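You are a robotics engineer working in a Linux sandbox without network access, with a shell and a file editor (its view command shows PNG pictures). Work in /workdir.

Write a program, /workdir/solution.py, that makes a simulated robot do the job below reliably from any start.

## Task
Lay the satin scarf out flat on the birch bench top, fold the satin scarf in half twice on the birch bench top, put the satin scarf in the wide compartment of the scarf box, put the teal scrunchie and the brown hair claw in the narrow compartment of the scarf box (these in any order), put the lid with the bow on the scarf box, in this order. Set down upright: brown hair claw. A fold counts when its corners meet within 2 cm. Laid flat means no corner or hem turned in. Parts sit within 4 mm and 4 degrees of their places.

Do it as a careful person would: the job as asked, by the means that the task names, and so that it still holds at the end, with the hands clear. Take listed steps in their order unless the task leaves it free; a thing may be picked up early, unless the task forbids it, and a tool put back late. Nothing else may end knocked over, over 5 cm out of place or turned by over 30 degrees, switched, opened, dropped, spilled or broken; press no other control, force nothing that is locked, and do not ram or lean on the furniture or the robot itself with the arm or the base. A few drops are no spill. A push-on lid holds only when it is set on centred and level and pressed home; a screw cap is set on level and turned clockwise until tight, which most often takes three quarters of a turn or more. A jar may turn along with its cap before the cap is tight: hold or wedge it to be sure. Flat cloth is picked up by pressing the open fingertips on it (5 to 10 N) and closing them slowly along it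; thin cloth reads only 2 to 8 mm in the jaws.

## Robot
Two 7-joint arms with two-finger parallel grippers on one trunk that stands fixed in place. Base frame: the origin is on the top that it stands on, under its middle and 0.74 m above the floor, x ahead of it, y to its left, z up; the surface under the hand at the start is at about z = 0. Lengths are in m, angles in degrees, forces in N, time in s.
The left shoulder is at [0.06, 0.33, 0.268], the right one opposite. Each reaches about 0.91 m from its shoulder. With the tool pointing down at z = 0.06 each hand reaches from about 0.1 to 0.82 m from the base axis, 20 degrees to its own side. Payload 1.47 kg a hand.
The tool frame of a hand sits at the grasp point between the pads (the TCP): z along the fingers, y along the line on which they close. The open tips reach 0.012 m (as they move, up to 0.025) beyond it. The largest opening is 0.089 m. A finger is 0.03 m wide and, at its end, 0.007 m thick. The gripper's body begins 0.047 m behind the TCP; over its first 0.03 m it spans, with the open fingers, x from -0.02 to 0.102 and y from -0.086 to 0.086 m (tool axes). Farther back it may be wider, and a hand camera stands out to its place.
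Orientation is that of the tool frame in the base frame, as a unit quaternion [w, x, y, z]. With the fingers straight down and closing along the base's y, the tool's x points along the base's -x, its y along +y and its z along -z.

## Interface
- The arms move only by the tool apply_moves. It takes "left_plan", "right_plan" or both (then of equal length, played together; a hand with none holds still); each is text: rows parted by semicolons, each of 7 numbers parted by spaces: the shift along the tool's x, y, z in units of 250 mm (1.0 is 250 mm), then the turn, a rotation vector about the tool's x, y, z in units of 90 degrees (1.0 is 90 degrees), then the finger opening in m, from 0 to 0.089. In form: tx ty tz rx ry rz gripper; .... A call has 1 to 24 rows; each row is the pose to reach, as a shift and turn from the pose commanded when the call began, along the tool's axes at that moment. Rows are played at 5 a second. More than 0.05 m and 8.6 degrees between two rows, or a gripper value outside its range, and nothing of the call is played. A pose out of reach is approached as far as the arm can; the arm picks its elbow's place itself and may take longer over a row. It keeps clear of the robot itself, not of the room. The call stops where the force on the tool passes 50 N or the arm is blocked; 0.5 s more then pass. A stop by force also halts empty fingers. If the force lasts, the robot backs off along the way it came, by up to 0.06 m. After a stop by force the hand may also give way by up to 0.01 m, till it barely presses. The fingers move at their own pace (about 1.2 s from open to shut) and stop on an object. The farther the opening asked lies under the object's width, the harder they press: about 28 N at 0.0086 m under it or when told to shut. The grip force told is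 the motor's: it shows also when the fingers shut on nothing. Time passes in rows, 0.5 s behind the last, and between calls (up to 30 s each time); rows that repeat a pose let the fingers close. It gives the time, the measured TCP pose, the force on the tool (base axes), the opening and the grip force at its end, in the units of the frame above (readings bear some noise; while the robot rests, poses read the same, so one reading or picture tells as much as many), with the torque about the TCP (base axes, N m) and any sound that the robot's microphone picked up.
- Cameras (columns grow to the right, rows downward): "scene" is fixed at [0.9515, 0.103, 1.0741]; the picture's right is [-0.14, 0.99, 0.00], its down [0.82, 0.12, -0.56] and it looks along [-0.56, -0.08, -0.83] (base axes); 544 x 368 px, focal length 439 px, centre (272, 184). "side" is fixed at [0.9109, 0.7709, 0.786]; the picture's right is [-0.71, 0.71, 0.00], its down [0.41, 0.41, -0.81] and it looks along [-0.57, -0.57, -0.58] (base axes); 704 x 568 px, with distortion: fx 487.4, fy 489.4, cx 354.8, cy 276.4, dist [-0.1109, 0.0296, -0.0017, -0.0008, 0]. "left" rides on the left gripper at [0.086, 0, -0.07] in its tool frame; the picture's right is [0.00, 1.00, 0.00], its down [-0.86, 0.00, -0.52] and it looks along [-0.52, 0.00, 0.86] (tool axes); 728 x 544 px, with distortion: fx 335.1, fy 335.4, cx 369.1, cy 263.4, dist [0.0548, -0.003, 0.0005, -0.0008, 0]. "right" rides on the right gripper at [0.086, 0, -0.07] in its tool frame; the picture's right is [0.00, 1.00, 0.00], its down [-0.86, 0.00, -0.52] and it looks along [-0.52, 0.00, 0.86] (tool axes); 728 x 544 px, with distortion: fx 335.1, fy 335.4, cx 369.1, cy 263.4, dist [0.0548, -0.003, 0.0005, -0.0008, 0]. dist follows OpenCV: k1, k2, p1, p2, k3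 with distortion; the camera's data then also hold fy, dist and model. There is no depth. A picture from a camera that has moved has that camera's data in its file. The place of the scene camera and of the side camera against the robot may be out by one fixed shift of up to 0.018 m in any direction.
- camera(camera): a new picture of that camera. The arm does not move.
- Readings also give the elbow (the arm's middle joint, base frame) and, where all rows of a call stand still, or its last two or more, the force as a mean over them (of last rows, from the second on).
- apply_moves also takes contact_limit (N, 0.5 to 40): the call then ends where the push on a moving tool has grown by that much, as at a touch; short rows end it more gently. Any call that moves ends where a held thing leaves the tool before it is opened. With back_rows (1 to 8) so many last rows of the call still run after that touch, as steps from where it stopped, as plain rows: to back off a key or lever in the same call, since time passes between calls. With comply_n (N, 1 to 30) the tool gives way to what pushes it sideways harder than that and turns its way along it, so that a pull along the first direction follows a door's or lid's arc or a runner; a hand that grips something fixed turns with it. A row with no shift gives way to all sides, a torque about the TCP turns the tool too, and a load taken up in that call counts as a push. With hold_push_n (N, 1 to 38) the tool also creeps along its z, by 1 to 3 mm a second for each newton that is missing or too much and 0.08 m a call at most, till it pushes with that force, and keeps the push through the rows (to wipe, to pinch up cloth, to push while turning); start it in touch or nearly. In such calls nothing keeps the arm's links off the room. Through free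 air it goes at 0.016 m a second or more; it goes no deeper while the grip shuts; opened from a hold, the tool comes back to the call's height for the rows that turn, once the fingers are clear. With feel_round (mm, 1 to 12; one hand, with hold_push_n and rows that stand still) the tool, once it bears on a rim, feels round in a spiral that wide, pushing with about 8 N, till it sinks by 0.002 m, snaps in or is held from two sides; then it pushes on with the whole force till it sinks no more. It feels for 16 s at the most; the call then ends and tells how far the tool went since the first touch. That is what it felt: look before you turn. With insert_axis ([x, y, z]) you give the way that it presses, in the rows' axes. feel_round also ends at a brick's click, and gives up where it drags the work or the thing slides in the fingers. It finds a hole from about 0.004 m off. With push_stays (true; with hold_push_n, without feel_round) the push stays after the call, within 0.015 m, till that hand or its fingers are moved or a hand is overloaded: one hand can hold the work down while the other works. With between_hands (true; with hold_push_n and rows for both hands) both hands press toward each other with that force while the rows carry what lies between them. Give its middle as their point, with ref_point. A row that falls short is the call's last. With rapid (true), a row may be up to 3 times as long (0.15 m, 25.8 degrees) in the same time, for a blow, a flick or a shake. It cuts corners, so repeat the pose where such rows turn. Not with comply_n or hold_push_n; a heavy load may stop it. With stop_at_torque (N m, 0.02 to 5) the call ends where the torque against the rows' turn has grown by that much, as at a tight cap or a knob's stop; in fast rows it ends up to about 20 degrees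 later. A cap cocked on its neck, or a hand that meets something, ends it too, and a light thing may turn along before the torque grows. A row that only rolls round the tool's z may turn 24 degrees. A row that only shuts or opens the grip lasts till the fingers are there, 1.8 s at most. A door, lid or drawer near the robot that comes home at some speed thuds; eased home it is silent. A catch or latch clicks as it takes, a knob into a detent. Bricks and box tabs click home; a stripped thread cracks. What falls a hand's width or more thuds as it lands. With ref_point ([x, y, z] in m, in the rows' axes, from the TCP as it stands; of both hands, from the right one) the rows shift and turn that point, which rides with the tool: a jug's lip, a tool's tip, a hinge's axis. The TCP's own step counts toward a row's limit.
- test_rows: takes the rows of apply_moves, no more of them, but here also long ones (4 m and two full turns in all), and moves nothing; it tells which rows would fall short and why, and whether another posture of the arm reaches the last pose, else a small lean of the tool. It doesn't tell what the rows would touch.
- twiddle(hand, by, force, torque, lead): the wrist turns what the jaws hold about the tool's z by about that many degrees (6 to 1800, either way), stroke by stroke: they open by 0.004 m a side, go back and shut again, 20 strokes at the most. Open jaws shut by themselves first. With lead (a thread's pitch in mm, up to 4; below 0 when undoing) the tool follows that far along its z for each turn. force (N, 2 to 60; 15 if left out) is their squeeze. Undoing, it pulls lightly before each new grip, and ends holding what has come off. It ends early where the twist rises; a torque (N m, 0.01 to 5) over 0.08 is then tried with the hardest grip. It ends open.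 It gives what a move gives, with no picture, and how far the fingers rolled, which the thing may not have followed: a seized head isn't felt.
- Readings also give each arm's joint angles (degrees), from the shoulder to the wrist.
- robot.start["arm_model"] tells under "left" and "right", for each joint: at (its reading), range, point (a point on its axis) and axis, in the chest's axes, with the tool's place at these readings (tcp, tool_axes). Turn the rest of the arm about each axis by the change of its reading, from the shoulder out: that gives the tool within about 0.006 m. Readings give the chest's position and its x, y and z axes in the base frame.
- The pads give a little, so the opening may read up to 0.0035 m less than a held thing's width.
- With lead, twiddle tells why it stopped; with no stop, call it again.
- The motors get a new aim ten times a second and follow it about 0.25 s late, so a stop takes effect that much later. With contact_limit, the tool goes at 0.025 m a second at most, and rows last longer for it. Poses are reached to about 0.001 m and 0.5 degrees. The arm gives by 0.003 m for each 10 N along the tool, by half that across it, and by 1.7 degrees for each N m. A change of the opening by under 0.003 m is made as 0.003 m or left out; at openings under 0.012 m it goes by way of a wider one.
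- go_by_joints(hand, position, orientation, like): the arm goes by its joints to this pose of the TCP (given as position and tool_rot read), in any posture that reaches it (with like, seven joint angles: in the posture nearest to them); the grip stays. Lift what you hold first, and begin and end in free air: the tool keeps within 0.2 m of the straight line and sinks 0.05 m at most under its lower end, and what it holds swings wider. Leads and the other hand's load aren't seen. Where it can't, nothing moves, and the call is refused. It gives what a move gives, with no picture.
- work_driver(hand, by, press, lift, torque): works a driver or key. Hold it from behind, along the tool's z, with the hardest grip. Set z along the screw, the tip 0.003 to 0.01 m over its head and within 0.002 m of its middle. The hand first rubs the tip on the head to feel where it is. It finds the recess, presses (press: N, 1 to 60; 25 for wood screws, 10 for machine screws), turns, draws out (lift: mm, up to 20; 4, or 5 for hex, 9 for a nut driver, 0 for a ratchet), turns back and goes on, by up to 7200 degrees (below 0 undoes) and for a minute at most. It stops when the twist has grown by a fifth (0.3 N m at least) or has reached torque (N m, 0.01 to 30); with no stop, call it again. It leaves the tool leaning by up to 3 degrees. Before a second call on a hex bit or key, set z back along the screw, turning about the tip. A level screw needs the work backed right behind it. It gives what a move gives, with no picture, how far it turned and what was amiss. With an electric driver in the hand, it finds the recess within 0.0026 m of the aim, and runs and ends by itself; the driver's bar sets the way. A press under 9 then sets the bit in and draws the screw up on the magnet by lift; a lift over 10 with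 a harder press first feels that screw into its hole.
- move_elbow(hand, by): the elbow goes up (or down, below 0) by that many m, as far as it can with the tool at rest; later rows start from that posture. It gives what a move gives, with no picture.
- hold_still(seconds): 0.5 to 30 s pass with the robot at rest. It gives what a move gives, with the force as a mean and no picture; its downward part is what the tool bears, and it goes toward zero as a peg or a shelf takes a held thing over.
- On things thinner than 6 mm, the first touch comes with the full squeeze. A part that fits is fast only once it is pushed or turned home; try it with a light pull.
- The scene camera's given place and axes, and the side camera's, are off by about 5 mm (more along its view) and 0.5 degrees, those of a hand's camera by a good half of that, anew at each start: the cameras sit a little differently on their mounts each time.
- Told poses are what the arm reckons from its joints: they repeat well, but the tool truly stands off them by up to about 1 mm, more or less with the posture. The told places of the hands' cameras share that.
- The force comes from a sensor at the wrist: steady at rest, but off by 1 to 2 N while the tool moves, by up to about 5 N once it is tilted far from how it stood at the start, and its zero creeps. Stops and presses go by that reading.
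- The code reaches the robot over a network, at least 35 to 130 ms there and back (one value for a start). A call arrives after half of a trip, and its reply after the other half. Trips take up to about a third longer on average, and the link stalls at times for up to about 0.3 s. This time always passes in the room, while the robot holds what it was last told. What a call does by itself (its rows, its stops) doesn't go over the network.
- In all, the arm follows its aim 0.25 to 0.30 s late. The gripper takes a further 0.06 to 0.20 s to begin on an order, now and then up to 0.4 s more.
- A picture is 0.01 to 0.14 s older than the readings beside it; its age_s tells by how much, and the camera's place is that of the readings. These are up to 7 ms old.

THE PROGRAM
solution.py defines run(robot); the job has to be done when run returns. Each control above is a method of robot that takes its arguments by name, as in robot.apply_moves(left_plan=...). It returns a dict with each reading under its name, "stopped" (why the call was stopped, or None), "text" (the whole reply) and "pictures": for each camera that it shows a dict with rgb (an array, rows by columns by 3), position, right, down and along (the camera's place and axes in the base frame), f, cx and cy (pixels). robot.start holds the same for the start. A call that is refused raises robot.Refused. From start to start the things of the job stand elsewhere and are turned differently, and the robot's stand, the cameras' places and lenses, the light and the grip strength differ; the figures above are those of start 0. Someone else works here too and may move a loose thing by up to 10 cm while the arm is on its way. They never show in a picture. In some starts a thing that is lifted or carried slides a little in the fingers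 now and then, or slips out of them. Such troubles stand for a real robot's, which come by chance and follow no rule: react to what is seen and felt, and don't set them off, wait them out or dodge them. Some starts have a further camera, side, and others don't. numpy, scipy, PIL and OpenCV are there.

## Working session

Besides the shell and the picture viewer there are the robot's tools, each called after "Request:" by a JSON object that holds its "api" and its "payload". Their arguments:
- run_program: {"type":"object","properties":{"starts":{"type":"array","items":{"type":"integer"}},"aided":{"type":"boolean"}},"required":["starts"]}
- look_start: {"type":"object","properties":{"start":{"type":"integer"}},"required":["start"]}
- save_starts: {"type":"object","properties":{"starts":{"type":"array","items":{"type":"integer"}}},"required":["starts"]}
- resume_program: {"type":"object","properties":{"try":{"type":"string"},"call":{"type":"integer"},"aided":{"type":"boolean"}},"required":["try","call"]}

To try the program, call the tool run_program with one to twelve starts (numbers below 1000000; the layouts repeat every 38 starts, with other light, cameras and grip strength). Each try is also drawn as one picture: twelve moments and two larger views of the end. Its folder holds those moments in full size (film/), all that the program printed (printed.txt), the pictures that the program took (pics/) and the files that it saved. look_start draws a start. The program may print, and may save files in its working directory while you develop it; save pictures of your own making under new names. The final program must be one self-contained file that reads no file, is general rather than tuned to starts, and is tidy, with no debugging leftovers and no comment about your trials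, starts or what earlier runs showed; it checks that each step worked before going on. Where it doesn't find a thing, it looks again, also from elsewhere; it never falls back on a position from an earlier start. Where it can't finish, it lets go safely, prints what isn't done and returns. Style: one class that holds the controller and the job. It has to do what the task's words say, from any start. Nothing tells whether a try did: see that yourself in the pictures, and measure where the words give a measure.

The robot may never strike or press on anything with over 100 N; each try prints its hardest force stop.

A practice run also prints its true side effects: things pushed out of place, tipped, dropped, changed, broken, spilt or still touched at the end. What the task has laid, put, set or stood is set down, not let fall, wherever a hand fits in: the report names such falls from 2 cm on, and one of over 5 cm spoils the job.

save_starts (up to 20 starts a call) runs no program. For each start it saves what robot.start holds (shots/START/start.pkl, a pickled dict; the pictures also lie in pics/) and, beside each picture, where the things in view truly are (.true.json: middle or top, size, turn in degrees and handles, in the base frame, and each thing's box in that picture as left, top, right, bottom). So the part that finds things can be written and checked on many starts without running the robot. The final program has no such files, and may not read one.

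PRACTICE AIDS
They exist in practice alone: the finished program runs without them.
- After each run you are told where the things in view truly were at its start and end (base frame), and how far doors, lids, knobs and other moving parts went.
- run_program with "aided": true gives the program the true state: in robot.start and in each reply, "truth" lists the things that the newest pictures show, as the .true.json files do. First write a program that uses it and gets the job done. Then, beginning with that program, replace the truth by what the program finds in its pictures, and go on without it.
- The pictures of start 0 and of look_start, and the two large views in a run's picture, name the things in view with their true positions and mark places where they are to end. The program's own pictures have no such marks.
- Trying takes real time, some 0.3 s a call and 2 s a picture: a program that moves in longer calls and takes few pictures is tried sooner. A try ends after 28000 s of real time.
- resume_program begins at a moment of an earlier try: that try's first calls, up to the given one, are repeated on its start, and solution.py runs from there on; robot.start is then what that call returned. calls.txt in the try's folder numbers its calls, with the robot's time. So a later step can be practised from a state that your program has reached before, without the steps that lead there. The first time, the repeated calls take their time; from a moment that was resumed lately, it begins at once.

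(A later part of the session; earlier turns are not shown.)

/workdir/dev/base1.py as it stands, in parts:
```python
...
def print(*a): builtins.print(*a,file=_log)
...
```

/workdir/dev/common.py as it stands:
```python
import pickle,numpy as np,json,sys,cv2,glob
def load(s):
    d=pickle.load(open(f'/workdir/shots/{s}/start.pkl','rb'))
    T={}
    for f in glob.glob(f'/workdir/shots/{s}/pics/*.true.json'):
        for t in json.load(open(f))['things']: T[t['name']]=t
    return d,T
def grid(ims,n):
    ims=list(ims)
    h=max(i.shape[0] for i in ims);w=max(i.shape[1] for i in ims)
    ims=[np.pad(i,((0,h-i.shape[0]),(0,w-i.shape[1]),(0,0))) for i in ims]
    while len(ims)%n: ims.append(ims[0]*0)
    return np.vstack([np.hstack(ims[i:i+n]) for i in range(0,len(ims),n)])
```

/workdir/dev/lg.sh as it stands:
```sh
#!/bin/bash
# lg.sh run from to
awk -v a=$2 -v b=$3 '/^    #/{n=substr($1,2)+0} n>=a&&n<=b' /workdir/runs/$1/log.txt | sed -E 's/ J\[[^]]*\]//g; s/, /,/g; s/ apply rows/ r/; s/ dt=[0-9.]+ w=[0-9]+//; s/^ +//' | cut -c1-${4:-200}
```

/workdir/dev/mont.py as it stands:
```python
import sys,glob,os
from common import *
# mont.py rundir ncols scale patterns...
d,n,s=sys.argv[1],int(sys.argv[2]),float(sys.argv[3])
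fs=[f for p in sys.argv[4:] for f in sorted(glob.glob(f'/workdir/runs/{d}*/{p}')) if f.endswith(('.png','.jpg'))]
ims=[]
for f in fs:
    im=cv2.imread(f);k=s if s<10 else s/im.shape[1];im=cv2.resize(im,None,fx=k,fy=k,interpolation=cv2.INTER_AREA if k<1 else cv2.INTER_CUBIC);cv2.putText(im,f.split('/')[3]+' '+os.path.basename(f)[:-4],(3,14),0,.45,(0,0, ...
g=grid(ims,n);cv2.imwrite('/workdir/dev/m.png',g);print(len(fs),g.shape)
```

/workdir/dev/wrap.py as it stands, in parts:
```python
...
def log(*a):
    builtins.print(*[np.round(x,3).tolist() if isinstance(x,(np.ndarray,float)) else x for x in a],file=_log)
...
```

View /workdir/dev/m.png

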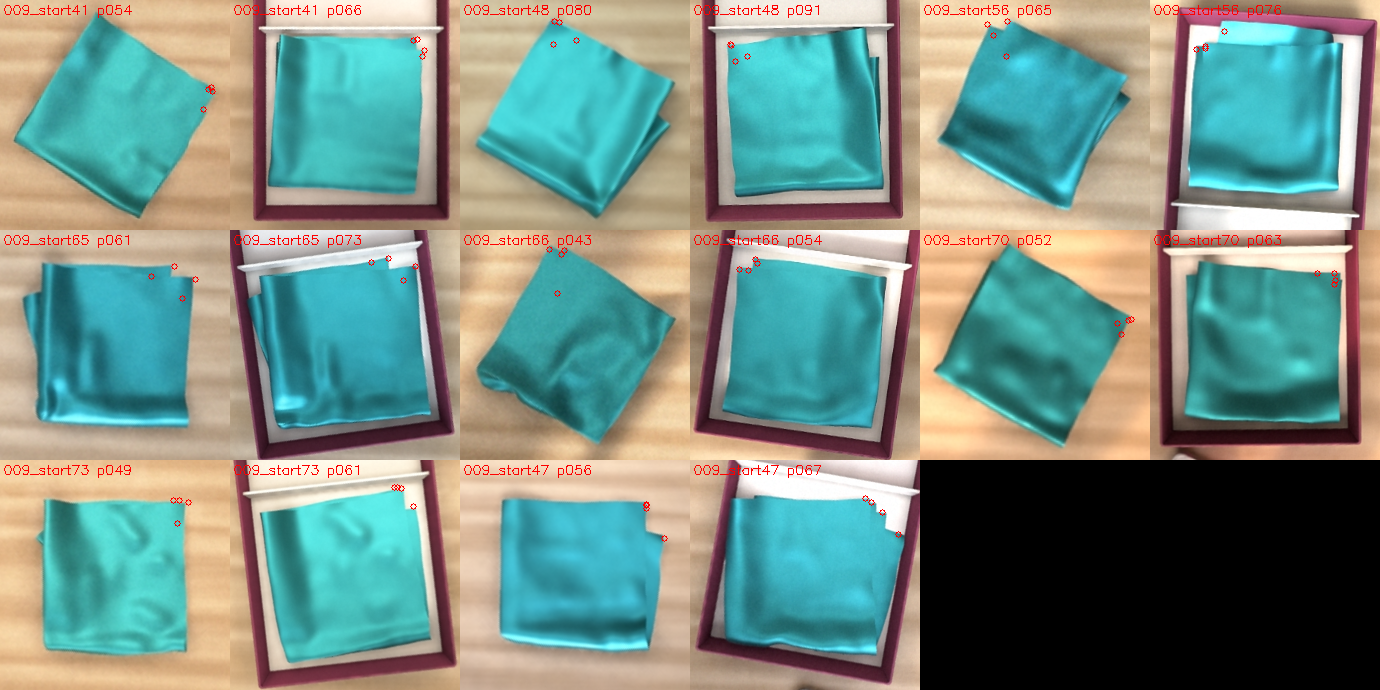

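```bash
cd /workdir/dev; tail -8 ../runs/009_start44/log.txt | cut -c1-260; grep -h hold_push ../runs/009_start{41,66,57}/log.txt | sed -E 's/ J\[[^]]*\]//g; s/, /,/g; s/apply rows//; s/.hold_push_n.://' | cut -c5-200; grep -h -A4 -B1 "left the tool" ../runs/009_start{57,66}/log.txt | sed -E 's/ J\[[^]]*\]//g; s/, /,/g' | cut -c1-260; ./lg.sh 009_start49 36 39 280;  grep -h '   !' ../runs/009*/log.txt | sed -E 's/^ +! [0-9]+ //; s/[0-9.]+/N/g' | cut -c1-150 | sort | uniq -c | sort -rn | head
```

```text
           ~~~~~~~~~~~~^^
Refused: the controller broke the call off; the robot may have moved

END t=151 wall=1116
#11  15 { 7} t=32 dt=9.8 w=62 |l [0.431,-0.07,0.026] F[-0.4,0.0,7.4] gap 0.0032/7.7 |r [0.26,-0.073,0.027] F[0.0,0.1,7.0] gap 0.0024/8.1
#22  14 { 7} t=65 dt=8.6 w=37 |l [0.298,0.037,0.025] F[0.2,0.5,8.0] gap 0.0019/4.7 |r [0.386,-0.242,0.026] F[-0.7,0.5,5.0] gap 0.0/0.0
#26  18 { 7} t=74 dt=5.7 w=30 |r [0.384,-0.241,0.026] F[-2.0,2.2,8.8] gap 0.0016/28.2
#35  14 { 7} t=110 dt=15.0 w=67 |l [0.238,-0.055,0.026] F[-0.6,0.0,7.3] gap 0.0019/2.8 |r [0.535,-0.059,0.026] F[-0.5,-0.3,7.3] gap 0.0019/6.8
#44  15 { 7} t=140 dt=12.8 w=94 |l [0.429,0.003,0.028] F[-0.6,0.2,7.5] gap 0.0032/7.8 |r [0.369,-0.099,0.026] F[-0.1,-0.3,7.5] gap 0.0024/4.9
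#57  15 { 12} t=166 dt=3.6 w=51 |l [0.378,0.023,0.029] F[-1.0,0.5,13.3] gap 0.0032/11.8 |r [0.312,-0.079,0.027] F[-0.6,1.7,11.3] gap 0.0029/13.0
#10  15 { 7} t=34 dt=15.1 w=62 |l [0.332,0.112,0.026] F[0.0,-1.0,6.5] gap 0.0008/27.9 |r [0.245,0.005,0.026] F[0.8,0.3,4.5] gap 0.002/4.1
#14  19 { 7} t=50 dt=12.1 w=58 |l [0.33,0.112,0.026] F[0.6,-0.2,3.7] gap 0.002/28.2
#26  14 { 7} t=106 dt=25.4 w=99 |l [0.372,0.028,0.026] F[-0.4,0.2,8.2] gap 0.0015/27.9 |r [0.391,-0.257,0.026] F[0.0,-0.1,7.3] gap 0.0015/28.0
#35  19 { 22} t=187 dt=62.0 w=477 |l [0.429,-0.075,-0.013] F[-1.2,0.9,22.4] gap 0.0736/7.5 |r [0.373,-0.171,-0.013] F[-2.4,-0.4,22.4] gap 0.0732/7.3
#46  15 { 12} t=212 dt=3.7 w=25 |l [0.352,-0.097,0.027] F[-1.3,-0.4,11.6] gap 0.002/28.0
#10  15 { 7} t=27 dt=11.2 w=45 |l [0.205,0.075,0.026] F[0.7,0.5,5.8] gap 0.0/22.8 |r [0.226,-0.124,0.026] F[0.8,-1.0,9.3] gap 0.002/28.1
#14  19 { 7} t=42 dt=11.6 w=53 |l [0.207,0.075,0.027] F[-0.4,-0.3,7.7] gap 0.0036/7.9
#25  14 { 7} t=85 dt=19.0 w=80 |l [0.231,-0.17,0.026] F[0.6,0.7,7.3] gap 0.002/5.3 |r [0.526,-0.153,0.025] F[-0.7,-0.7,8.3] gap 0.0004/0.3
#29  18 { 7} t=94 dt=4.9 w=23 |r [0.526,-0.153,0.025] F[-3.3,0.7,6.9] gap 0.0016/27.7
#39  14 { 7} t=139 dt=23.4 w=98 |l [0.242,-0.059,0.026] F[-0.1,0.3,8.2] gap 0.002/27.9 |r [0.528,-0.064,0.025] F[-0.2,0.6,6.0] gap 0.002/5.6
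#48  19 { 7} t=165 dt=5.2 w=36 |l [0.434,-0.008,0.03] F[-0.2,-0.5,7.6] gap 0.0023/28.1 |r [0.372,-0.113,0.026] F[-0.1,0.8,6.1] gap 0.0116/24.8
    #4 apply rows 14  t=7 dt=2.3 w=3 |r [0.482,-0.543,0.087] F[0.2,0.0,0.3] gap 0.0/22.4
   ! 4 stopped in row 9 (right hand): the held thing left the tool; the commanded pose is now the measured one
    #5 apply rows 1  t=9 dt=1.6 w=2 |r [0.481,-0.543,0.087] F[0.1,-0.4,0.1] gap 0.0501/0.0
> look_at_scarf #5
    #6 apply rows 8 {'rapid': True} t=12 dt=3.0 w=3 |l [0.267,-0.001,0.496] F[0.3,-0.2,-0.2] gap 0.0888/0.1 |r [0.405,-0.49,0.196] F[0.3,-0.4,0.3] gap 0.0501/0.1
  pic 7 left [[0.407,-0.091,0.002],[0.422,0.046,0.0],[0.202,0.047,0.0],[0.212,-0.162,0.0]] 0.44 0.064
--
    #37 apply rows 6  t=191 dt=1.6 w=10 |l [0.426,-0.069,0.042] F[0.1,-0.2,0.1] gap 0.0108/1.6 |r [0.367,-0.174,0.042] F[0.3,-0.1,-0.2] gap 0.0024/10.7
   ! 37 stopped in row 5 (right hand): the held thing left the tool; the commanded pose is now the measured one
  pic 38 left [[0.574,-0.117,0.004],[0.291,0.021,0.0],[0.3,0.024,0.0],[0.575,-0.137,0.0]] 0.45 0.03
LAYERS -0.006
    #39 apply rows 10  t=194 dt=3.7 w=31 |l [0.557,-0.138,0.225] F[0.8,-0.7,-0.3] gap 0.002/27.6 |r [0.498,-0.249,0.226] F[0.1,0.1,0.0] gap 0.002/28.3
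    #40 apply rows 11  t=198 dt=3.7 w=33 |l [0.37,-0.031,0.036] F[0.2,-0.7,-0.2] gap 0.0015/28.0 |r [0.308,-0.139,0.036] F[0.0,0.3,0.7] gap 0.002/28.0
#36 r 14 {'hold_push_n': 7} t=132 |l [0.229,-0.058,0.026] F[-0.5,0.5,7.7] gap 0.002/4.0 |r [0.516,-0.039,0.026] F[0.1,0.4,6.9] gap 0.002/4.1
#37 r 2  t=133 |l [0.228,-0.057,0.034] F[-0.1,-0.4,-0.1] gap 0.002/4.1 |r [0.515,-0.041,0.033] F[0.0,0.0,0.3] gap 0.002/3.8
HELD 2.0/4 2.0/4
#38 r 14  t=135 |l [0.23,-0.056,0.156] F[-0.2,-0.4,-0.4] gap 0.002/3.6 |r [0.512,-0.039,0.159] F[0.3,0.0,0.0] gap 0.002/4.0
! 38 left hand out of reach,approached as far as the arm can: row 4 (row 4: the arm would meet the other arm; short by 0.004 m and 0.0 degrees)
> put_cloth_down #38
#39 r 4  t=136 |l [0.259,-0.059,0.045] F[-0.2,0.0,0.3] gap 0.002/3.8 |r [0.542,-0.041,0.046] F[0.4,0.1,0.3] gap 0.002/4.0
     64 stops so far: N, the hardest at N N
     10 stopped in row N (right hand): the force on the tool changed by as much as was asked; the commanded pose now lies on the row's line, as far along as t
      9 stopped in row N (left hand): the force on the tool changed by as much as was asked; the commanded pose now lies on the row's line, as far along as th
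      3 stopped in row N (right hand): the held thing left the tool; the commanded pose is now the measured one
      2 left hand out of reach, approached as far as the arm can: row N (row N: the arm would meet the other arm; short by N m and N degrees)
      1 the left wrist leant on something, up to N N / stops so far: N, the hardest at N N / stopped in row N (left hand): the force on the tool passed its li
      1 stops so far: N, the hardest at N N / stopped in row N (left hand): the force on the tool passed its limit at N N (the readings are from after the sto
```

```bash
cd /workdir/dev; cat > an.py <<'E'
# error budget of folds from logs
import sys,re,glob,numpy as np
np.set_printoptions(linewidth=200)
mm=lambda v:np.round(np.array(v)*1e3).astype(int).tolist()
for f in sorted(f for a in sys.argv[1:] for f in glob.glob(f'/workdir/runs/{a}*/log.txt')):
    C=None;st=None
    for l in open(f):
        m=re.match(r'  pic \d+ \w+ (\[\[.*\]\])',l)
        if m:C=np.array(eval(m[1]))[:,:2]
        if l.startswith('FOLD plan'):
            C0=C;st=1;ah=np.array(eval(re.search(r'ahead=array\((\[.*?\])',l)[1]));end=np.array(eval(re.search(r'end=array\((\[.*?\])',l)[1]));turn=float(re.search(r'turn=(?:np.float64\()?([-\d.e]+)',l)[1]);P=None
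        if st and l.startswith('    #'):
            q=[np.array(eval(x)) for x in re.findall(r'\|[lr] (\[.*?\])',l)];g=re.findall(r'gap ([\d.]+)',l)
            if st==1 and len(q)==2 and q[0][2]<.031:P=np.array(q)[:,:2]
        if st==1 and l.startswith('HELD'):st=2;held=l[5:-1]
        if st and l.startswith(('ERR1','ERR2')) and P is not None:
            st=None;t=np.radians(-turn);a0=np.array([[np.cos(t),-np.sin(t)],[np.sin(t),np.cos(t)]])@ah
            e0=np.array([-a0[1],a0[0]]);e=np.array([-ah[1],ah[0]]);out=[]
            if l[3]=='1':
                for p in P[np.argsort(P@e0)]:
                    i=np.argsort(np.abs((C0-p)@e0))[:2];top,bot=i[np.argsort(C0[i]@a0)]
                    out+=['| len t,b',mm(np.abs((C0[[top,bot]]-p)@a0)),'->',mm((end-C[[top,bot]])@ah),'side',mm((C[[top,bot]]-end)@e)]
            else:
                p=P[np.argmin(np.linalg.norm(P-C0.mean(0),axis=1))];i=np.argsort(C0@a0);sg=np.sign((C.mean(0)-end)@e)
                out+=['| len ttbb',mm(np.abs((C0[i]-p)@a0)),'->',mm((end-C[i])@ah),'side',mm(sg*(C0[i]-P.mean(0))@e0),'->',mm(sg*(C[i]-end)@e)]
            print(f.split('/')[3].replace('_start','/'),l[3],*[str(o).replace(', ',' ') for o in out],held)
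E
python3 an.py 008 009 | sort -k2,2 -s
```

```text
008/11 1 | len t,b [176 175] -> [163 157] side [-167 -171] | len t,b [173 174] -> [160 154] side [181 183] 2.0/24 2.0/24
008/18 1 | len t,b [175 173] -> [161 158] side [-172 -172] | len t,b [178 172] -> [163 157] side [177 175] 2.0/3 2.0/6
008/19 1 | len t,b [170 176] -> [160 153] side [-172 -172] | len t,b [171 174] -> [155 153] side [178 178] 1.9/21 1.9/4
008/27 1 | len t,b [172 171] -> [319 19] side [-46 -214] | len t,b [168 174] -> [145 -154] side [251 85] 0.0/0 2.0/4
008/3 1 | len t,b [173 169] -> [159 156] side [-175 -173] | len t,b [173 172] -> [158 156] side [170 175] 1.9/8 1.9/28
008/32 1 | len t,b [172 169] -> [159 154] side [-170 -168] | len t,b [172 182] -> [161 161] side [172 176] 1.9/5 1.6/28
008/35 1 | len t,b [178 165] -> [150 135] side [-188 -180] | len t,b [180 164] -> [176 141] side [158 167] 1.9/27 1.9/8
008/9 1 | len t,b [177 175] -> [181 -140] side [-217 -77] | len t,b [165 174] -> [308 8] side [104 240] 0.0/0 1.6/28
009/41 1 | len t,b [179 166] -> [162 155] side [-174 -176] | len t,b [171 170] -> [156 157] side [172 174] 1.9/3 1.9/6
009/44 1 | len t,b [168 164] -> [163 141] side [-177 -181] | len t,b [173 170] -> [154 153] side [166 165] 1.5/28 1.9/5
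009/47 1 | len t,b [176 176] -> [162 157] side [-184 -186] | len t,b [166 172] -> [156 155] side [162 167] 2.0/6 2.0/14
009/48 1 | len t,b [174 173] -> [163 148] side [-172 -171] | len t,b [169 173] -> [155 156] side [173 173] 1.6/28 2.0/6
009/49 1 | len t,b [170 180] -> [60 -92] side [-188 -86] | len t,b [166 175] -> [221 131] side [115 181] 2.0/4 2.0/4
009/56 1 | len t,b [166 170] -> [158 129] side [-179 -189] | len t,b [166 175] -> [152 159] side [171 156] 1.5/28 2.1/6
009/57 1 | len t,b [176 178] -> [164 156] side [-174 -177] | len t,b [169 173] -> [159 156] side [173 173] 2.0/28 2.0/5
009/65 1 | len t,b [181 172] -> [159 158] side [-185 -172] | len t,b [172 169] -> [182 146] side [168 178] 2.0/3 2.0/5
009/66 1 | len t,b [161 174] -> [136 149] side [-181 -169] | len t,b [165 180] -> [163 147] side [167 175] 1.5/28 1.5/28
009/70 1 | len t,b [173 163] -> [161 151] side [-175 -173] | len t,b [178 171] -> [161 156] side [175 176] 1.9/6 1.9/3
009/73 1 | len t,b [179 172] -> [157 151] side [-185 -174] | len t,b [178 169] -> [161 154] side [161 174] 2.0/8 2.0/6
008/11 2 | len ttbb [181 180 168 172] -> [205 162 150 183] side [83 89 89 83] -> [0 80 82 -5] 2.0/5 3.5/6
008/18 2 | len ttbb [172 170 177 177] -> [157 155 153 145] side [91 85 86 90] -> [100 93 101 100] 3.1/5 2.0/23
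008/19 2 | len ttbb [180 180 170 170] -> [156 154 137 153] side [79 72 82 80] -> [90 86 95 82] 3.3/21 4.8/4
008/3 2 | len ttbb [173 171 172 177] -> [158 202 131 189] side [85 82 92 91] -> [89 16 114 50] 1.9/28 3.2/7
008/32 2 | len ttbb [164 160 180 182] -> [153 140 172 137] side [85 85 84 89] -> [76 83 58 89] 2.9/6 2.9/2
008/35 2 | len ttbb [170 163 177 183] -> [142 199 137 193] side [95 80 93 58] -> [114 5 98 -8] 1.9/28 3.2/3
009/41 2 | len ttbb [179 177 169 172] -> [158 154 130 153] side [87 94 87 87] -> [96 99 102 94] 2.4/5 3.2/8
009/47 2 | len ttbb [173 170 176 181] -> [146 145 105 142] side [90 95 89 88] -> [93 93 114 93] 2.7/3 2.3/5
009/48 2 | len ttbb [173 172 171 173] -> [159 156 149 132] side [80 79 73 87] -> [73 78 43 65] 2.3/8 2.3/6
009/56 2 | len ttbb [171 156 179 189] -> [153 137 130 115] side [90 97 89 60] -> [94 114 100 73] 2.4/11 2.1/11
009/57 2 | len ttbb [173 171 176 177] -> [190 141 146 185] side [82 89 90 86] -> [10 83 62 27] 11.6/24 2.3/28
009/65 2 | len ttbb [178 164 176 184] -> [145 160 121 148] side [98 95 95 58] -> [114 88 98 60] 2.4/28 2.4/10
009/66 2 | len ttbb [176 168 168 181] -> [167 160 162 118] side [78 94 83 70] -> [63 80 63 44] 72.0/9 68.7/9
009/70 2 | len ttbb [170 168 180 181] -> [162 159 140 149] side [93 83 94 89] -> [91 88 89 79] 3.2/5 1.9/4
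009/73 2 | len ttbb [180 169 166 180] -> [161 163 136 163] side [97 91 92 84] -> [94 83 81 76] 4.0/7 2.0/22
```

```bash
cd /workdir; for s in 18 19 32 35; do echo "== $s"; awk '/^FOLD plan/{f=1} f&&/^  pic|^ERR/{print} /^ERR2/{exit}' runs/008_start$s/log.txt | sed 's/, /,/g; s/0\././g' | cut -c1-110; done; cat shots/18/pics/000_scene.true.json | python3 -c "
import json,sys
d=json.load(sys.stdin)
print({k:v for k,v in d.items() if k!='things'})
print([t for t in d['things'] if 'satin' in t['name']])"; cd dev; python3 mont.py 009_start 3 0.6 'p046*' 'p048*' 'p044*' 'p041*' 'p050*' | head -3
```

```text
== 18
  pic 40 left [[.569,-.241,.001],[.562,-.242,.0],[.388,.06,.002],[.391,.062,.002]] .48 .023
  pic 43 left [[.569,-.24,.001],[.563,-.241,.0],[.39,.06,.002],[.393,.062,.002]] .5 .021
ERR1 [.006,.347,.004,.35,.349,.347] sides [.175,.359,.176,.35] .506
  pic 50 right [[.525,-.092,.003],[.52,-.096,.001],[.522,-.088,.001],[.516,-.086,.0]] .24 .024
  pic 53 right [[.525,-.09,.003],[.52,-.095,.001],[.522,-.087,.001],[.515,-.084,.0]] .26 .02
ERR2 [.007,.008,.008,.012,.005,.012] sides [.177,.178,.173,.172] .253
== 19
  pic 53 left [[.482,-.236,.006],[.489,.115,.001],[.482,.115,.0],[.48,-.236,.0]] .47 .023
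  pic 56 left [[.485,-.235,.006],[.49,.115,.001],[.483,.115,.0],[.483,-.235,.0]] .49 .015
ERR1 [.35,.007,.35,.006,.35,.35] sides [.357,.17,.35,.172] .503
  pic 64 right [[.449,.049,.0],[.435,.063,.002],[.433,.059,.001],[.43,.057,.0]] .25 .032
  pic 69 left [[.449,.049,.0],[.435,.063,.002],[.433,.059,.001],[.43,.056,.0]] .26 .027
ERR2 [.02,.005,.004,.02,.019,.009] sides [.169,.182,.179,.178] .259
== 32
  pic 39 left [[.231,-.043,.0],[.577,-.038,.001],[.572,-.037,.007],[.23,-.038,.004]] .48 .022
  pic 42 left [[.232,-.043,.0],[.576,-.036,.001],[.572,-.036,.007],[.23,-.038,.004]] .49 .015
ERR1 [.344,.007,.342,.007,.34,.346] sides [.175,.362,.175,.349] .507
  pic 49 right [[.403,-.009,.0],[.377,-.018,.003],[.365,-.026,.01],[.358,-.024,.0]] .25 .029
  pic 52 right [[.401,-.009,.0],[.376,-.017,.003],[.363,-.024,.01],[.356,-.024,.0]] .27 .026
ERR2 [.026,.016,.012,.047,.042,.021] sides [.194,.174,.171,.156] .269
== 35
  pic 70 right [[.523,-.265,.009],[.523,-.249,.0],[.22,-.081,.0],[.21,-.115,.001]] .51 .026
  pic 73 left [[.523,-.266,.009],[.523,-.249,.0],[.22,-.081,.0],[.21,-.115,.001]] .53 .019
ERR1 [.019,.346,.035,.348,.355,.34] sides [.184,.349,.173,.357] .527
  pic 80 right [[.519,-.164,.008],[.513,-.042,.002],[.503,-.033,.001],[.507,-.154,.0]] .29 .036
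  pic 83 left [[.519,-.165,.002],[.514,-.043,.002],[.503,-.034,.001],[.507,-.154,.0]] .32 .034
ERR2 [.122,.014,.12,.016,.132,.111] sides [.181,.185,.17,.219] .314
{'time_s': 0.0}
[{'name': 'satin scarf', 'centre': [0.357, 0.028, 0.021], 'corners': [[0.185, -0.021, 0.004], [0.457, -0.049, 0.037], [0.44, 0.095, 0.029], [0.259, 0.119, 0.012]], 'top_z': 0.059, 'own_corners': [[0.419, -0.055, 0.0], [0.436, 0.082, 0.0], [0.275, 0.072, 0.0], [0.185, -0.021, 0.004]], 'lies_open': 0.27, 'box': [271, 167, 334, 229]}]
6 (652, 1311, 3)
```

View /workdir/dev/m.png

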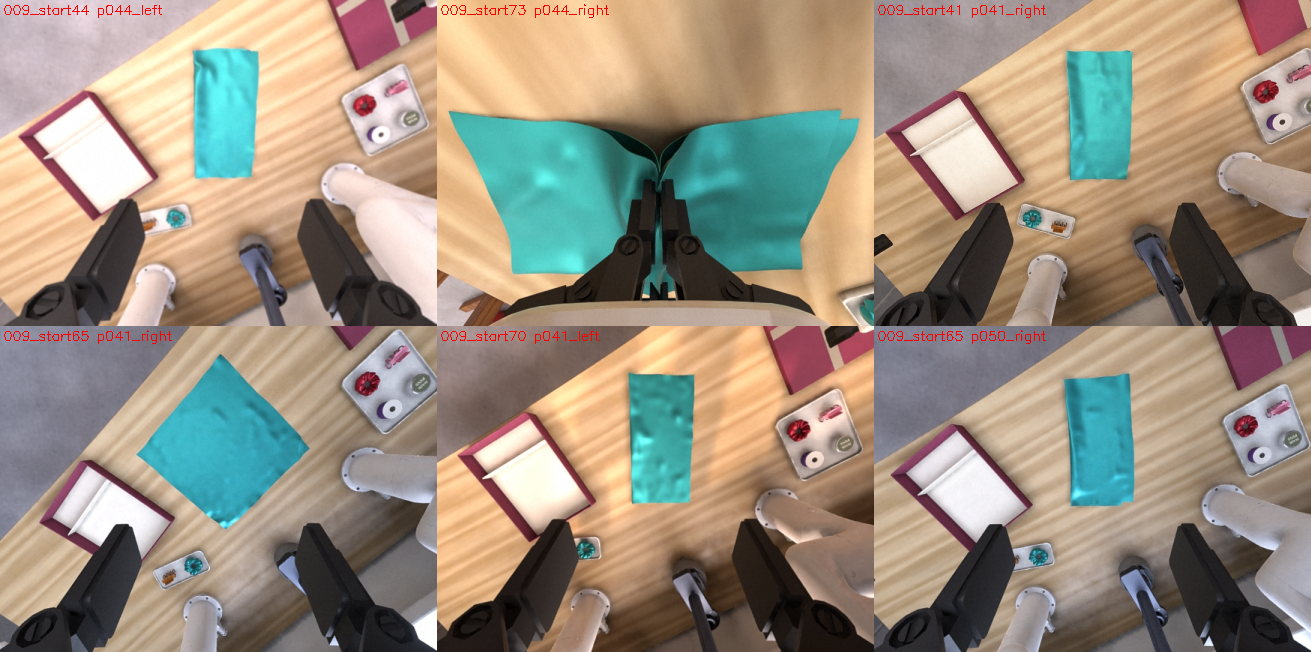

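```bash
cd /workdir/dev; python3 - <<'E'
s=open('an.py').read()
s=s.replace("        if st==1 and l.startswith('HELD')","        if l.startswith('LAYERS'):CL=C\n        if st==1 and l.startswith('HELD')")
s=s.replace("mm(np.abs((C0[i]-p)@a0)),'->',mm((end-C[i])@ah),'side',mm(sg*(C0[i]-P.mean(0))@e0),'->'","mm(np.abs((C0[i]-p)@a0)),'lift',mm(np.abs((CL[i]-p)@a0)),'->',mm((end-C[i])@ah),'side',mm(sg*(C0[i]-P.mean(0))@e0),mm(sg*(CL[i]-P.mean(0))@e0),'->'")
open('an.py','w').write(s)
E
python3 an.py 009 | awk '$2==2'; python3 - <<'E'
import glob,cv2
from common import grid
ims=[]
for s in(41,47,48,56,57,65,66,70,73):
    for l in open(f'/workdir/runs/009_start{s}/log.txt'):
        if l.startswith('  pic'):last=int(l.split()[1])
        if l.startswith('LAYERS'):
            im=cv2.imread(glob.glob(f'/workdir/runs/009_start{s}/p{last:03d}*.png')[0])[140:380];cv2.putText(im,str(s),(5,20),0,.7,(0,0,255),2);ims.append(cv2.resize(im,None,fx=.7,fy=.7,interpolation=cv2.INTER_AREA))
cv2.imwrite('m.png',grid(ims,3))
E
```

```text
009/41 2 | len ttbb [179 177 169 172] lift [143 140 139 143] -> [158 154 130 153] side [87 94 87 87] [93 98 92 93] -> [96 99 102 94] 2.4/5 3.2/8
009/47 2 | len ttbb [173 170 176 181] lift [134 130 124 147] -> [146 145 105 142] side [90 95 89 88] [89 92 110 96] -> [93 93 114 93] 2.7/3 2.3/5
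009/48 2 | len ttbb [173 172 171 173] lift [144 142 141 144] -> [159 156 149 132] side [80 79 73 87] [83 83 73 86] -> [73 78 43 65] 2.3/8 2.3/6
009/56 2 | len ttbb [171 156 179 189] lift [143 131 149 162] -> [153 137 130 115] side [90 97 89 60] [91 108 91 68] -> [94 114 100 73] 2.4/11 2.1/11
009/57 2 | len ttbb [173 171 176 177] lift [141 135 147 148] -> [190 141 146 185] side [82 89 90 86] [73 83 85 82] -> [10 83 62 27] 11.6/24 2.3/28
009/65 2 | len ttbb [178 164 176 184] lift [128 141 130 142] -> [145 160 121 148] side [98 95 95 58] [116 93 102 66] -> [114 88 98 60] 2.4/28 2.4/10
009/66 2 | len ttbb [176 168 168 181] lift [161 150 158 164] -> [167 160 162 118] side [78 94 83 70] [74 91 78 71] -> [63 80 63 44] 72.0/9 68.7/9
009/70 2 | len ttbb [170 168 180 181] lift [146 144 144 145] -> [162 159 140 149] side [93 83 94 89] [94 88 96 92] -> [91 88 89 79] 3.2/5 1.9/4
009/73 2 | len ttbb [180 169 166 180] lift [143 142 129 145] -> [161 163 136 163] side [97 91 92 84] [102 92 102 96] -> [94 83 81 76] 4.0/7 2.0/22
```

View /workdir/dev/m.png

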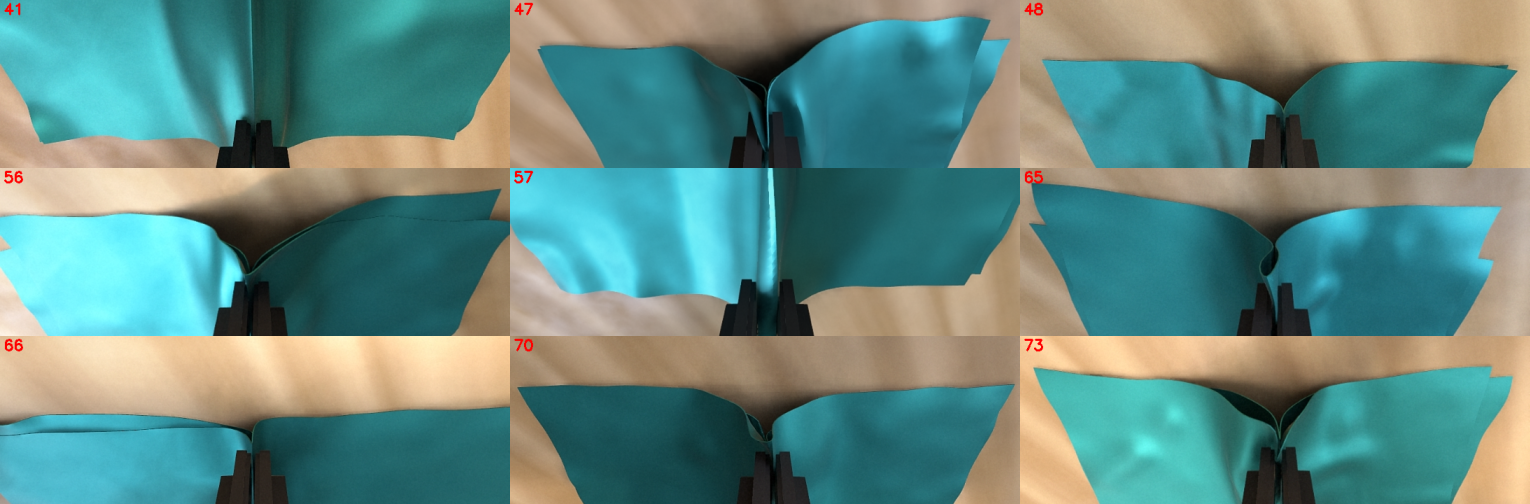

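```bash
cd /workdir/dev; ./lg.sh 009_start53 32 52 170 | grep -v "^pic\|stops so far: [0-9], the hardest at [0-9]* N$"; python3 mont.py 009_start53 4 0.5 'p029*' 'p028*' 'p04[3-6]*' 'p05[2-7]*' 'p06[3-8]*'
```

```text
#32 r 3  t=96 |l [0.514,0.009,0.029] F[0.0,-0.1,-0.1] gap 0.0422/0.0 |r [0.532,-0.201,0.028] F[-0.2,0.3,0.4] gap 0.0416/0.1
#33 r 15 {'hold_push_n': 7} t=110 |l [0.516,0.008,0.027] F[0.6,-0.6,6.7] gap 0.0023/7.6 |r [0.534,-0.2,0.026] F[-0.1,0.9,6.5] gap 0.0013/6.2
#34 r 2  t=111 |l [0.513,0.009,0.034] F[-0.2,-0.6,-0.4] gap 0.0023/8.4 |r [0.531,-0.201,0.034] F[-0.1,0.4,-0.1] gap 0.0013/5.9
HELD 1.3/6 2.3/8
#35 r 14  t=115 |l [0.37,-0.003,0.416] F[-0.2,-0.3,-0.4] gap 0.0023/7.7 |r [0.386,-0.213,0.416] F[-0.2,0.4,0.3] gap 0.0013/6.3
#36 r 14 {'contact_limit': 1.5} t=116 |l [0.37,0.006,0.415] F[-0.3,-0.1,-0.3] gap 0.0023/7.7 |r [0.388,-0.223,0.416] F[-0.1,0.1,-0.2] gap 0.0/0.1
! 36 stopped in row 4 (right hand): the held thing left the tool; the commanded pose is now the measured one
TAUT 0.229
> put_cloth_down #36
#37 r 2  t=117 |r [0.392,-0.273,0.416] F[-0.2,0.4,0.0] gap 0.0455/0.0
#38 r 5 {'rapid': True} t=119 |r [0.404,-0.491,0.195] F[-0.2,0.5,-0.6] gap 0.0874/0.1
#39 r 17  t=123 |l [0.278,-0.232,0.373] F[-0.7,-0.5,0.0] gap 0.0023/7.9
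#40 r 16  t=127 |l [0.549,0.023,0.049] F[-1.1,-0.3,1.8] gap 0.0023/7.5
! 40 the left wrist leant on something,up to 7 N / stops so far: 1,the hardest at 50 N / stopped in row 16 (left hand): the force on the tool passed its limit at 50 N (th
#41 r 1  t=129 |l [0.549,0.023,0.048] F[-0.3,0.0,-0.4] gap 0.0502/0.0 |r [0.404,-0.491,0.196] F[-0.3,0.4,0.3] gap 0.0495/0.1
! 41 stops so far: 1,the hardest at 50 N
> look_at_scarf #41
#42 r 7 {'rapid': True} t=131 |l [0.349,-0.091,0.493] F[0.0,-0.2,-0.3] gap 0.0881/0.1 |r [0.404,-0.491,0.196] F[-0.2,0.5,0.1] gap 0.0495/0.0
! 42 stops so far: 1,the hardest at 50 N
flat? 0.235 [0.214,0.125,0.211,0.085] [0.22,0.251]
TWO -45 -38 (3.9,3,0.008)
#44 r 9 {'rapid': True} t=134 |l [0.405,0.49,0.196] F[-0.2,0.0,-0.3] gap 0.0881/0.1 |r [0.652,-0.077,0.112] F[-0.3,0.1,0.0] gap 0.0356/0.0
! 44 stops so far: 1,the hardest at 50 N
#45 r 3  t=136 |r [0.652,-0.078,0.029] F[0.1,0.0,0.0] gap 0.0356/0.1
! 45 stops so far: 1,the hardest at 50 N
#46 r 14 {'hold_push_n': 7} t=145 |r [0.654,-0.076,0.027] F[-0.3,0.1,7.3] gap 0.0003/0.1
! 46 stops so far: 1,the hardest at 50 N
#47 r 2  t=146 |r [0.652,-0.076,0.035] F[-0.3,0.3,-0.3] gap 0.0003/0.0
! 47 stops so far: 1,the hardest at 50 N
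#48 r 1  t=148 |r [0.652,-0.076,0.035] F[-0.1,-0.1,0.0] gap 0.0515/0.0
! 48 stops so far: 1,the hardest at 50 N
#49 r 2  t=149 |r [0.651,-0.076,0.028] F[-0.2,0.2,0.0] gap 0.0515/0.1
! 49 stops so far: 1,the hardest at 50 N
#50 r 18 {'hold_push_n': 7} t=169 |r [0.654,-0.075,0.001] F[1.5,-0.1,6.3] gap 0.032/13.9
! 50 stops so far: 1,the hardest at 50 N
#51 r 2  t=170 |r [0.654,-0.077,0.008] F[5.8,0.0,-0.3] gap 0.032/14.3
! 51 stops so far: 1,the hardest at 50 N
HELD 32.0/14
#52 r 1  t=177 |r [0.655,-0.076,0.01] F[-0.5,-0.1,3.4] gap 0.0383/0.2
! 52 stops so far: 1,the hardest at 50 N
> look_at_scarf #52
3 (272, 1456, 3)
```

View /workdir/dev/m.png

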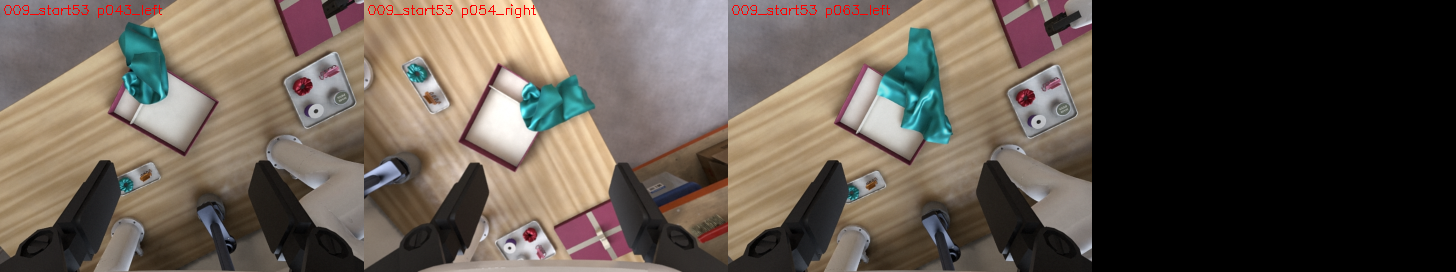

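```bash
cd /workdir/dev; python3 - <<'E'
import glob,pickle
for f in sorted(glob.glob('/workdir/runs/009_start53/p0[0-4]*.pkl')):
    t=pickle.load(open(f,'rb'))['truth']['scarf box'];print(f[-15:],t['centre'],t['yaw'])
E
./lg.sh 009_start53 8 28 150 | grep -v "^pic"|cut -c1-150; python3 mont.py 009_start53 6 250 'p0[0-3]*' 'film/0[1-3]*'
```

```text
3/p007_left.pkl [0.483, 0.243, 0.021] 91.0
3/p018_left.pkl [0.483, 0.243, 0.021] 91.0
/p030_right.pkl [0.483, 0.243, 0.021] 91.0
3/p043_left.pkl [0.407, -0.043, 0.021] 120.0
#8 r 6 {'rapid': True} t=17 |l [0.512,-0.035,0.111] F[0.0,0.0,0.1] gap 0.0422/0.1 |r [0.403,-0.187,0.113] F[-0.2,0.0,0.2] gap 0.0416/0.1
#9 r 3  t=19 |l [0.511,-0.034,0.028] F[0.1,0.0,1.3] gap 0.0422/0.4 |r [0.403,-0.186,0.03] F[-0.2,-0.1,0.3] gap 0.0416/0.1
#10 r 15 {'hold_push_n': 7} t=34 |l [0.513,-0.036,0.028] F[0.1,0.2,6.7] gap 0.004/3.9 |r [0.405,-0.185,0.027] F[0.4,0.3,6.4] gap 0.002/25.4
#11 r 2  t=36 |l [0.512,-0.035,0.036] F[0.0,-0.2,-0.2] gap 0.0023/25.0 |r [0.403,-0.187,0.035] F[-0.3,0.0,0.3] gap 0.002/25.3
HELD 2.0/25 2.3/25
#12 r 12  t=39 |l [0.467,-0.002,0.416] F[0.1,-0.2,-0.2] gap 0.0023/25.1 |r [0.356,-0.152,0.416] F[-0.3,0.2,0.2] gap 0.002/24.6
#13 r 18 {'contact_limit': 1.5} t=43 |l [0.495,0.036,0.416] F[-0.7,-1.1,-0.3] gap 0.0023/24.9 |r [0.328,-0.19,0.416] F[0.6,1.4,0.5] gap 0.002/25.5
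! 13 stopped in row 18 (left hand): the force on the tool changed by as much as was asked; the commanded pose now lies on the row's line,as far along 
TAUT 0.276
#14 r 12  t=46 |l [0.166,0.022,0.416] F[-0.1,-1.2,-0.2] gap 0.0023/24.9 |r [0.172,-0.248,0.413] F[-0.1,1.1,-0.2] gap 0.002/25.3
#15 r 18  t=50 |l [0.55,0.018,0.033] F[-0.1,-1.1,0.7] gap 0.0023/25.2 |r [0.547,-0.255,0.033] F[0.0,0.9,0.3] gap 0.002/24.5
#16 r 7  t=52 |l [0.557,0.04,0.119] F[0.1,-0.1,-0.5] gap 0.0363/0.0 |r [0.567,-0.26,0.118] F[-0.1,0.1,0.1] gap 0.036/0.1
> look_at_scarf #16
#17 r 7 {'rapid': True} t=55 |l [0.345,-0.101,0.496] F[0.6,-0.3,-0.5] gap 0.0874/0.0 |r [0.404,-0.49,0.196] F[-0.3,0.2,0.3] gap 0.036/0.1
flat? 0.451 [0.031,0.318,0.283,0.347] [0.374,0.312]
TWO 180 -53 (5.3,2,0.054) (0.9,3,0.004)
#19 r 6 {'rapid': True} t=57 |l [0.389,-0.12,0.112] F[0.1,-0.1,-0.1] gap 0.0419/0.1 |r [0.573,-0.253,0.111] F[-0.2,-0.1,0.4] gap 0.0419/0.0
#20 r 3  t=58 |l [0.388,-0.121,0.028] F[0.1,-0.1,-0.2] gap 0.0419/0.1 |r [0.573,-0.254,0.028] F[-0.3,0.2,0.1] gap 0.0419/0.1
#21 r 15 {'hold_push_n': 7} t=73 |l [0.391,-0.123,0.027] F[1.3,-0.6,7.1] gap 0.0036/7.2 |r [0.574,-0.253,0.026] F[-1.9,0.8,8.0] gap 0.002/25.2
#22 r 2  t=74 |l [0.389,-0.121,0.034] F[1.8,-1.4,-0.2] gap 0.0033/6.7 |r [0.573,-0.253,0.034] F[-2.2,1.3,0.1] gap 0.002/24.7
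HELD 3.3/7 2.0/25
#23 r 13  t=77 |l [0.452,-0.035,0.416] F[0.1,-0.3,-0.5] gap 0.0033/5.9 |r [0.627,-0.168,0.411] F[-0.6,0.3,0.4] gap 0.002/25.4
#24 r 11 {'contact_limit': 1.5} t=78 |l [0.451,-0.034,0.416] F[0.2,-0.3,-0.4] gap 0.0023/4.7 |r [0.63,-0.169,0.41] F[0.2,0.5,0.0] gap 0.002/24.7
! 24 stopped in row 3 (right hand): the force on the tool changed by as much as was asked; the commanded pose now lies on the row's line,as far along 
#25 r 11 {'contact_limit': 1.5} t=79 |l [0.449,-0.032,0.416] F[0.6,-0.8,-0.3] gap 0.0023/4.1 |r [0.63,-0.17,0.41] F[-0.5,0.5,0.1] gap 0.002/25.2
! 25 stopped in row 3 (right hand): the force on the tool changed by as much as was asked; the commanded pose now lies on the row's line,as far along 
TAUT 0.225
#26 r 12  t=82 |l [0.625,0.002,0.413] F[0.1,-0.8,-0.4] gap 0.0023/3.9 |r [0.631,-0.231,0.416] F[-0.2,0.7,0.6] gap 0.002/24.9
#27 r 18  t=87 |l [0.251,-0.006,0.034] F[0.0,-0.2,2.7] gap 0.0023/4.0 |r [0.257,-0.231,0.032] F[0.0,0.1,0.2] gap 0.002/24.6
#28 r 7  t=89 |l [0.235,0.009,0.12] F[-0.2,-0.2,-0.2] gap 0.0363/0.0 |r [0.246,-0.249,0.118] F[-0.2,0.2,0.1] gap 0.036/0.0
> look_at_scarf #28
6 (187, 1500, 3)
```

View /workdir/dev/m.png

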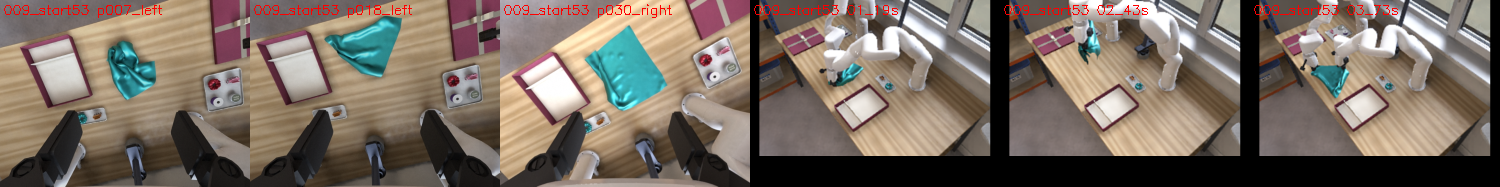

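```bash
cd /workdir/dev; ls ../runs/009_start53/film | tr '\n' ' '; grep -E "^    #(31|35|39|40) " ../runs/009_start53/log.txt | cut -c1-260; grep -E "pic (30|43)" ../runs/009_start53/log.txt; python3 mont.py 009_start53 3 500 'p030*' 'film/0[45]*'
```

```text
00_0s.png 01_19s.png 02_43s.png 03_73s.png 04_94s.png 05_127s.png 06_145s.png 07_189s.png 08_232s.png 09_276s.png 10_314s.png 11_366s.png     #31 apply rows 7 {'rapid': True} t=94 dt=3.2 w=4 |l [0.515, 0.01, 0.109] F[0.0, 0.0, -0.1] gap 0.0422/0.1 J[-4, 32, 45, 104, -27, 55, 18] |r [0.532, -0.201, 0.111] F[-0.2, 0.4, 0.4] gap 0.0416/0.0 J[29, 12, -14, 122, 4, 45, -38]
    #35 apply rows 14  t=115 dt=3.4 w=21 |l [0.37, -0.003, 0.416] F[-0.2, -0.3, -0.4] gap 0.0023/7.7 J[-15, -3, 59, 88, 3, 94, 10] |r [0.386, -0.213, 0.416] F[-0.2, 0.4, 0.3] gap 0.0013/6.3 J[34, -23, -10, 108, -4, 94, -26]
    #39 apply rows 17  t=123 dt=4.1 w=28 |l [0.278, -0.232, 0.373] F[-0.7, -0.5, 0.0] gap 0.0023/7.9 J[26, 26, 59, 74, -24, 80, 48]
    #40 apply rows 16  t=127 dt=4.2 w=36 |l [0.549, 0.023, 0.049] F[-1.1, -0.3, 1.8] gap 0.0023/7.5 J[-6, 42, 44, 101, -37, 50, 21]
  pic 30 right [[0.563, -0.229, 0.0], [0.548, -0.032, 0.004], [0.265, -0.018, 0.001], [0.217, -0.259, 0.001]] 0.76 0.038
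  pic 43 left [[0.631, -0.107, 0.0], [0.541, -0.017, 0.064], [0.582, -0.053, 0.05], [0.679, -0.081, 0.007]] 0.23 0.093
3 (374, 1500, 3)
```

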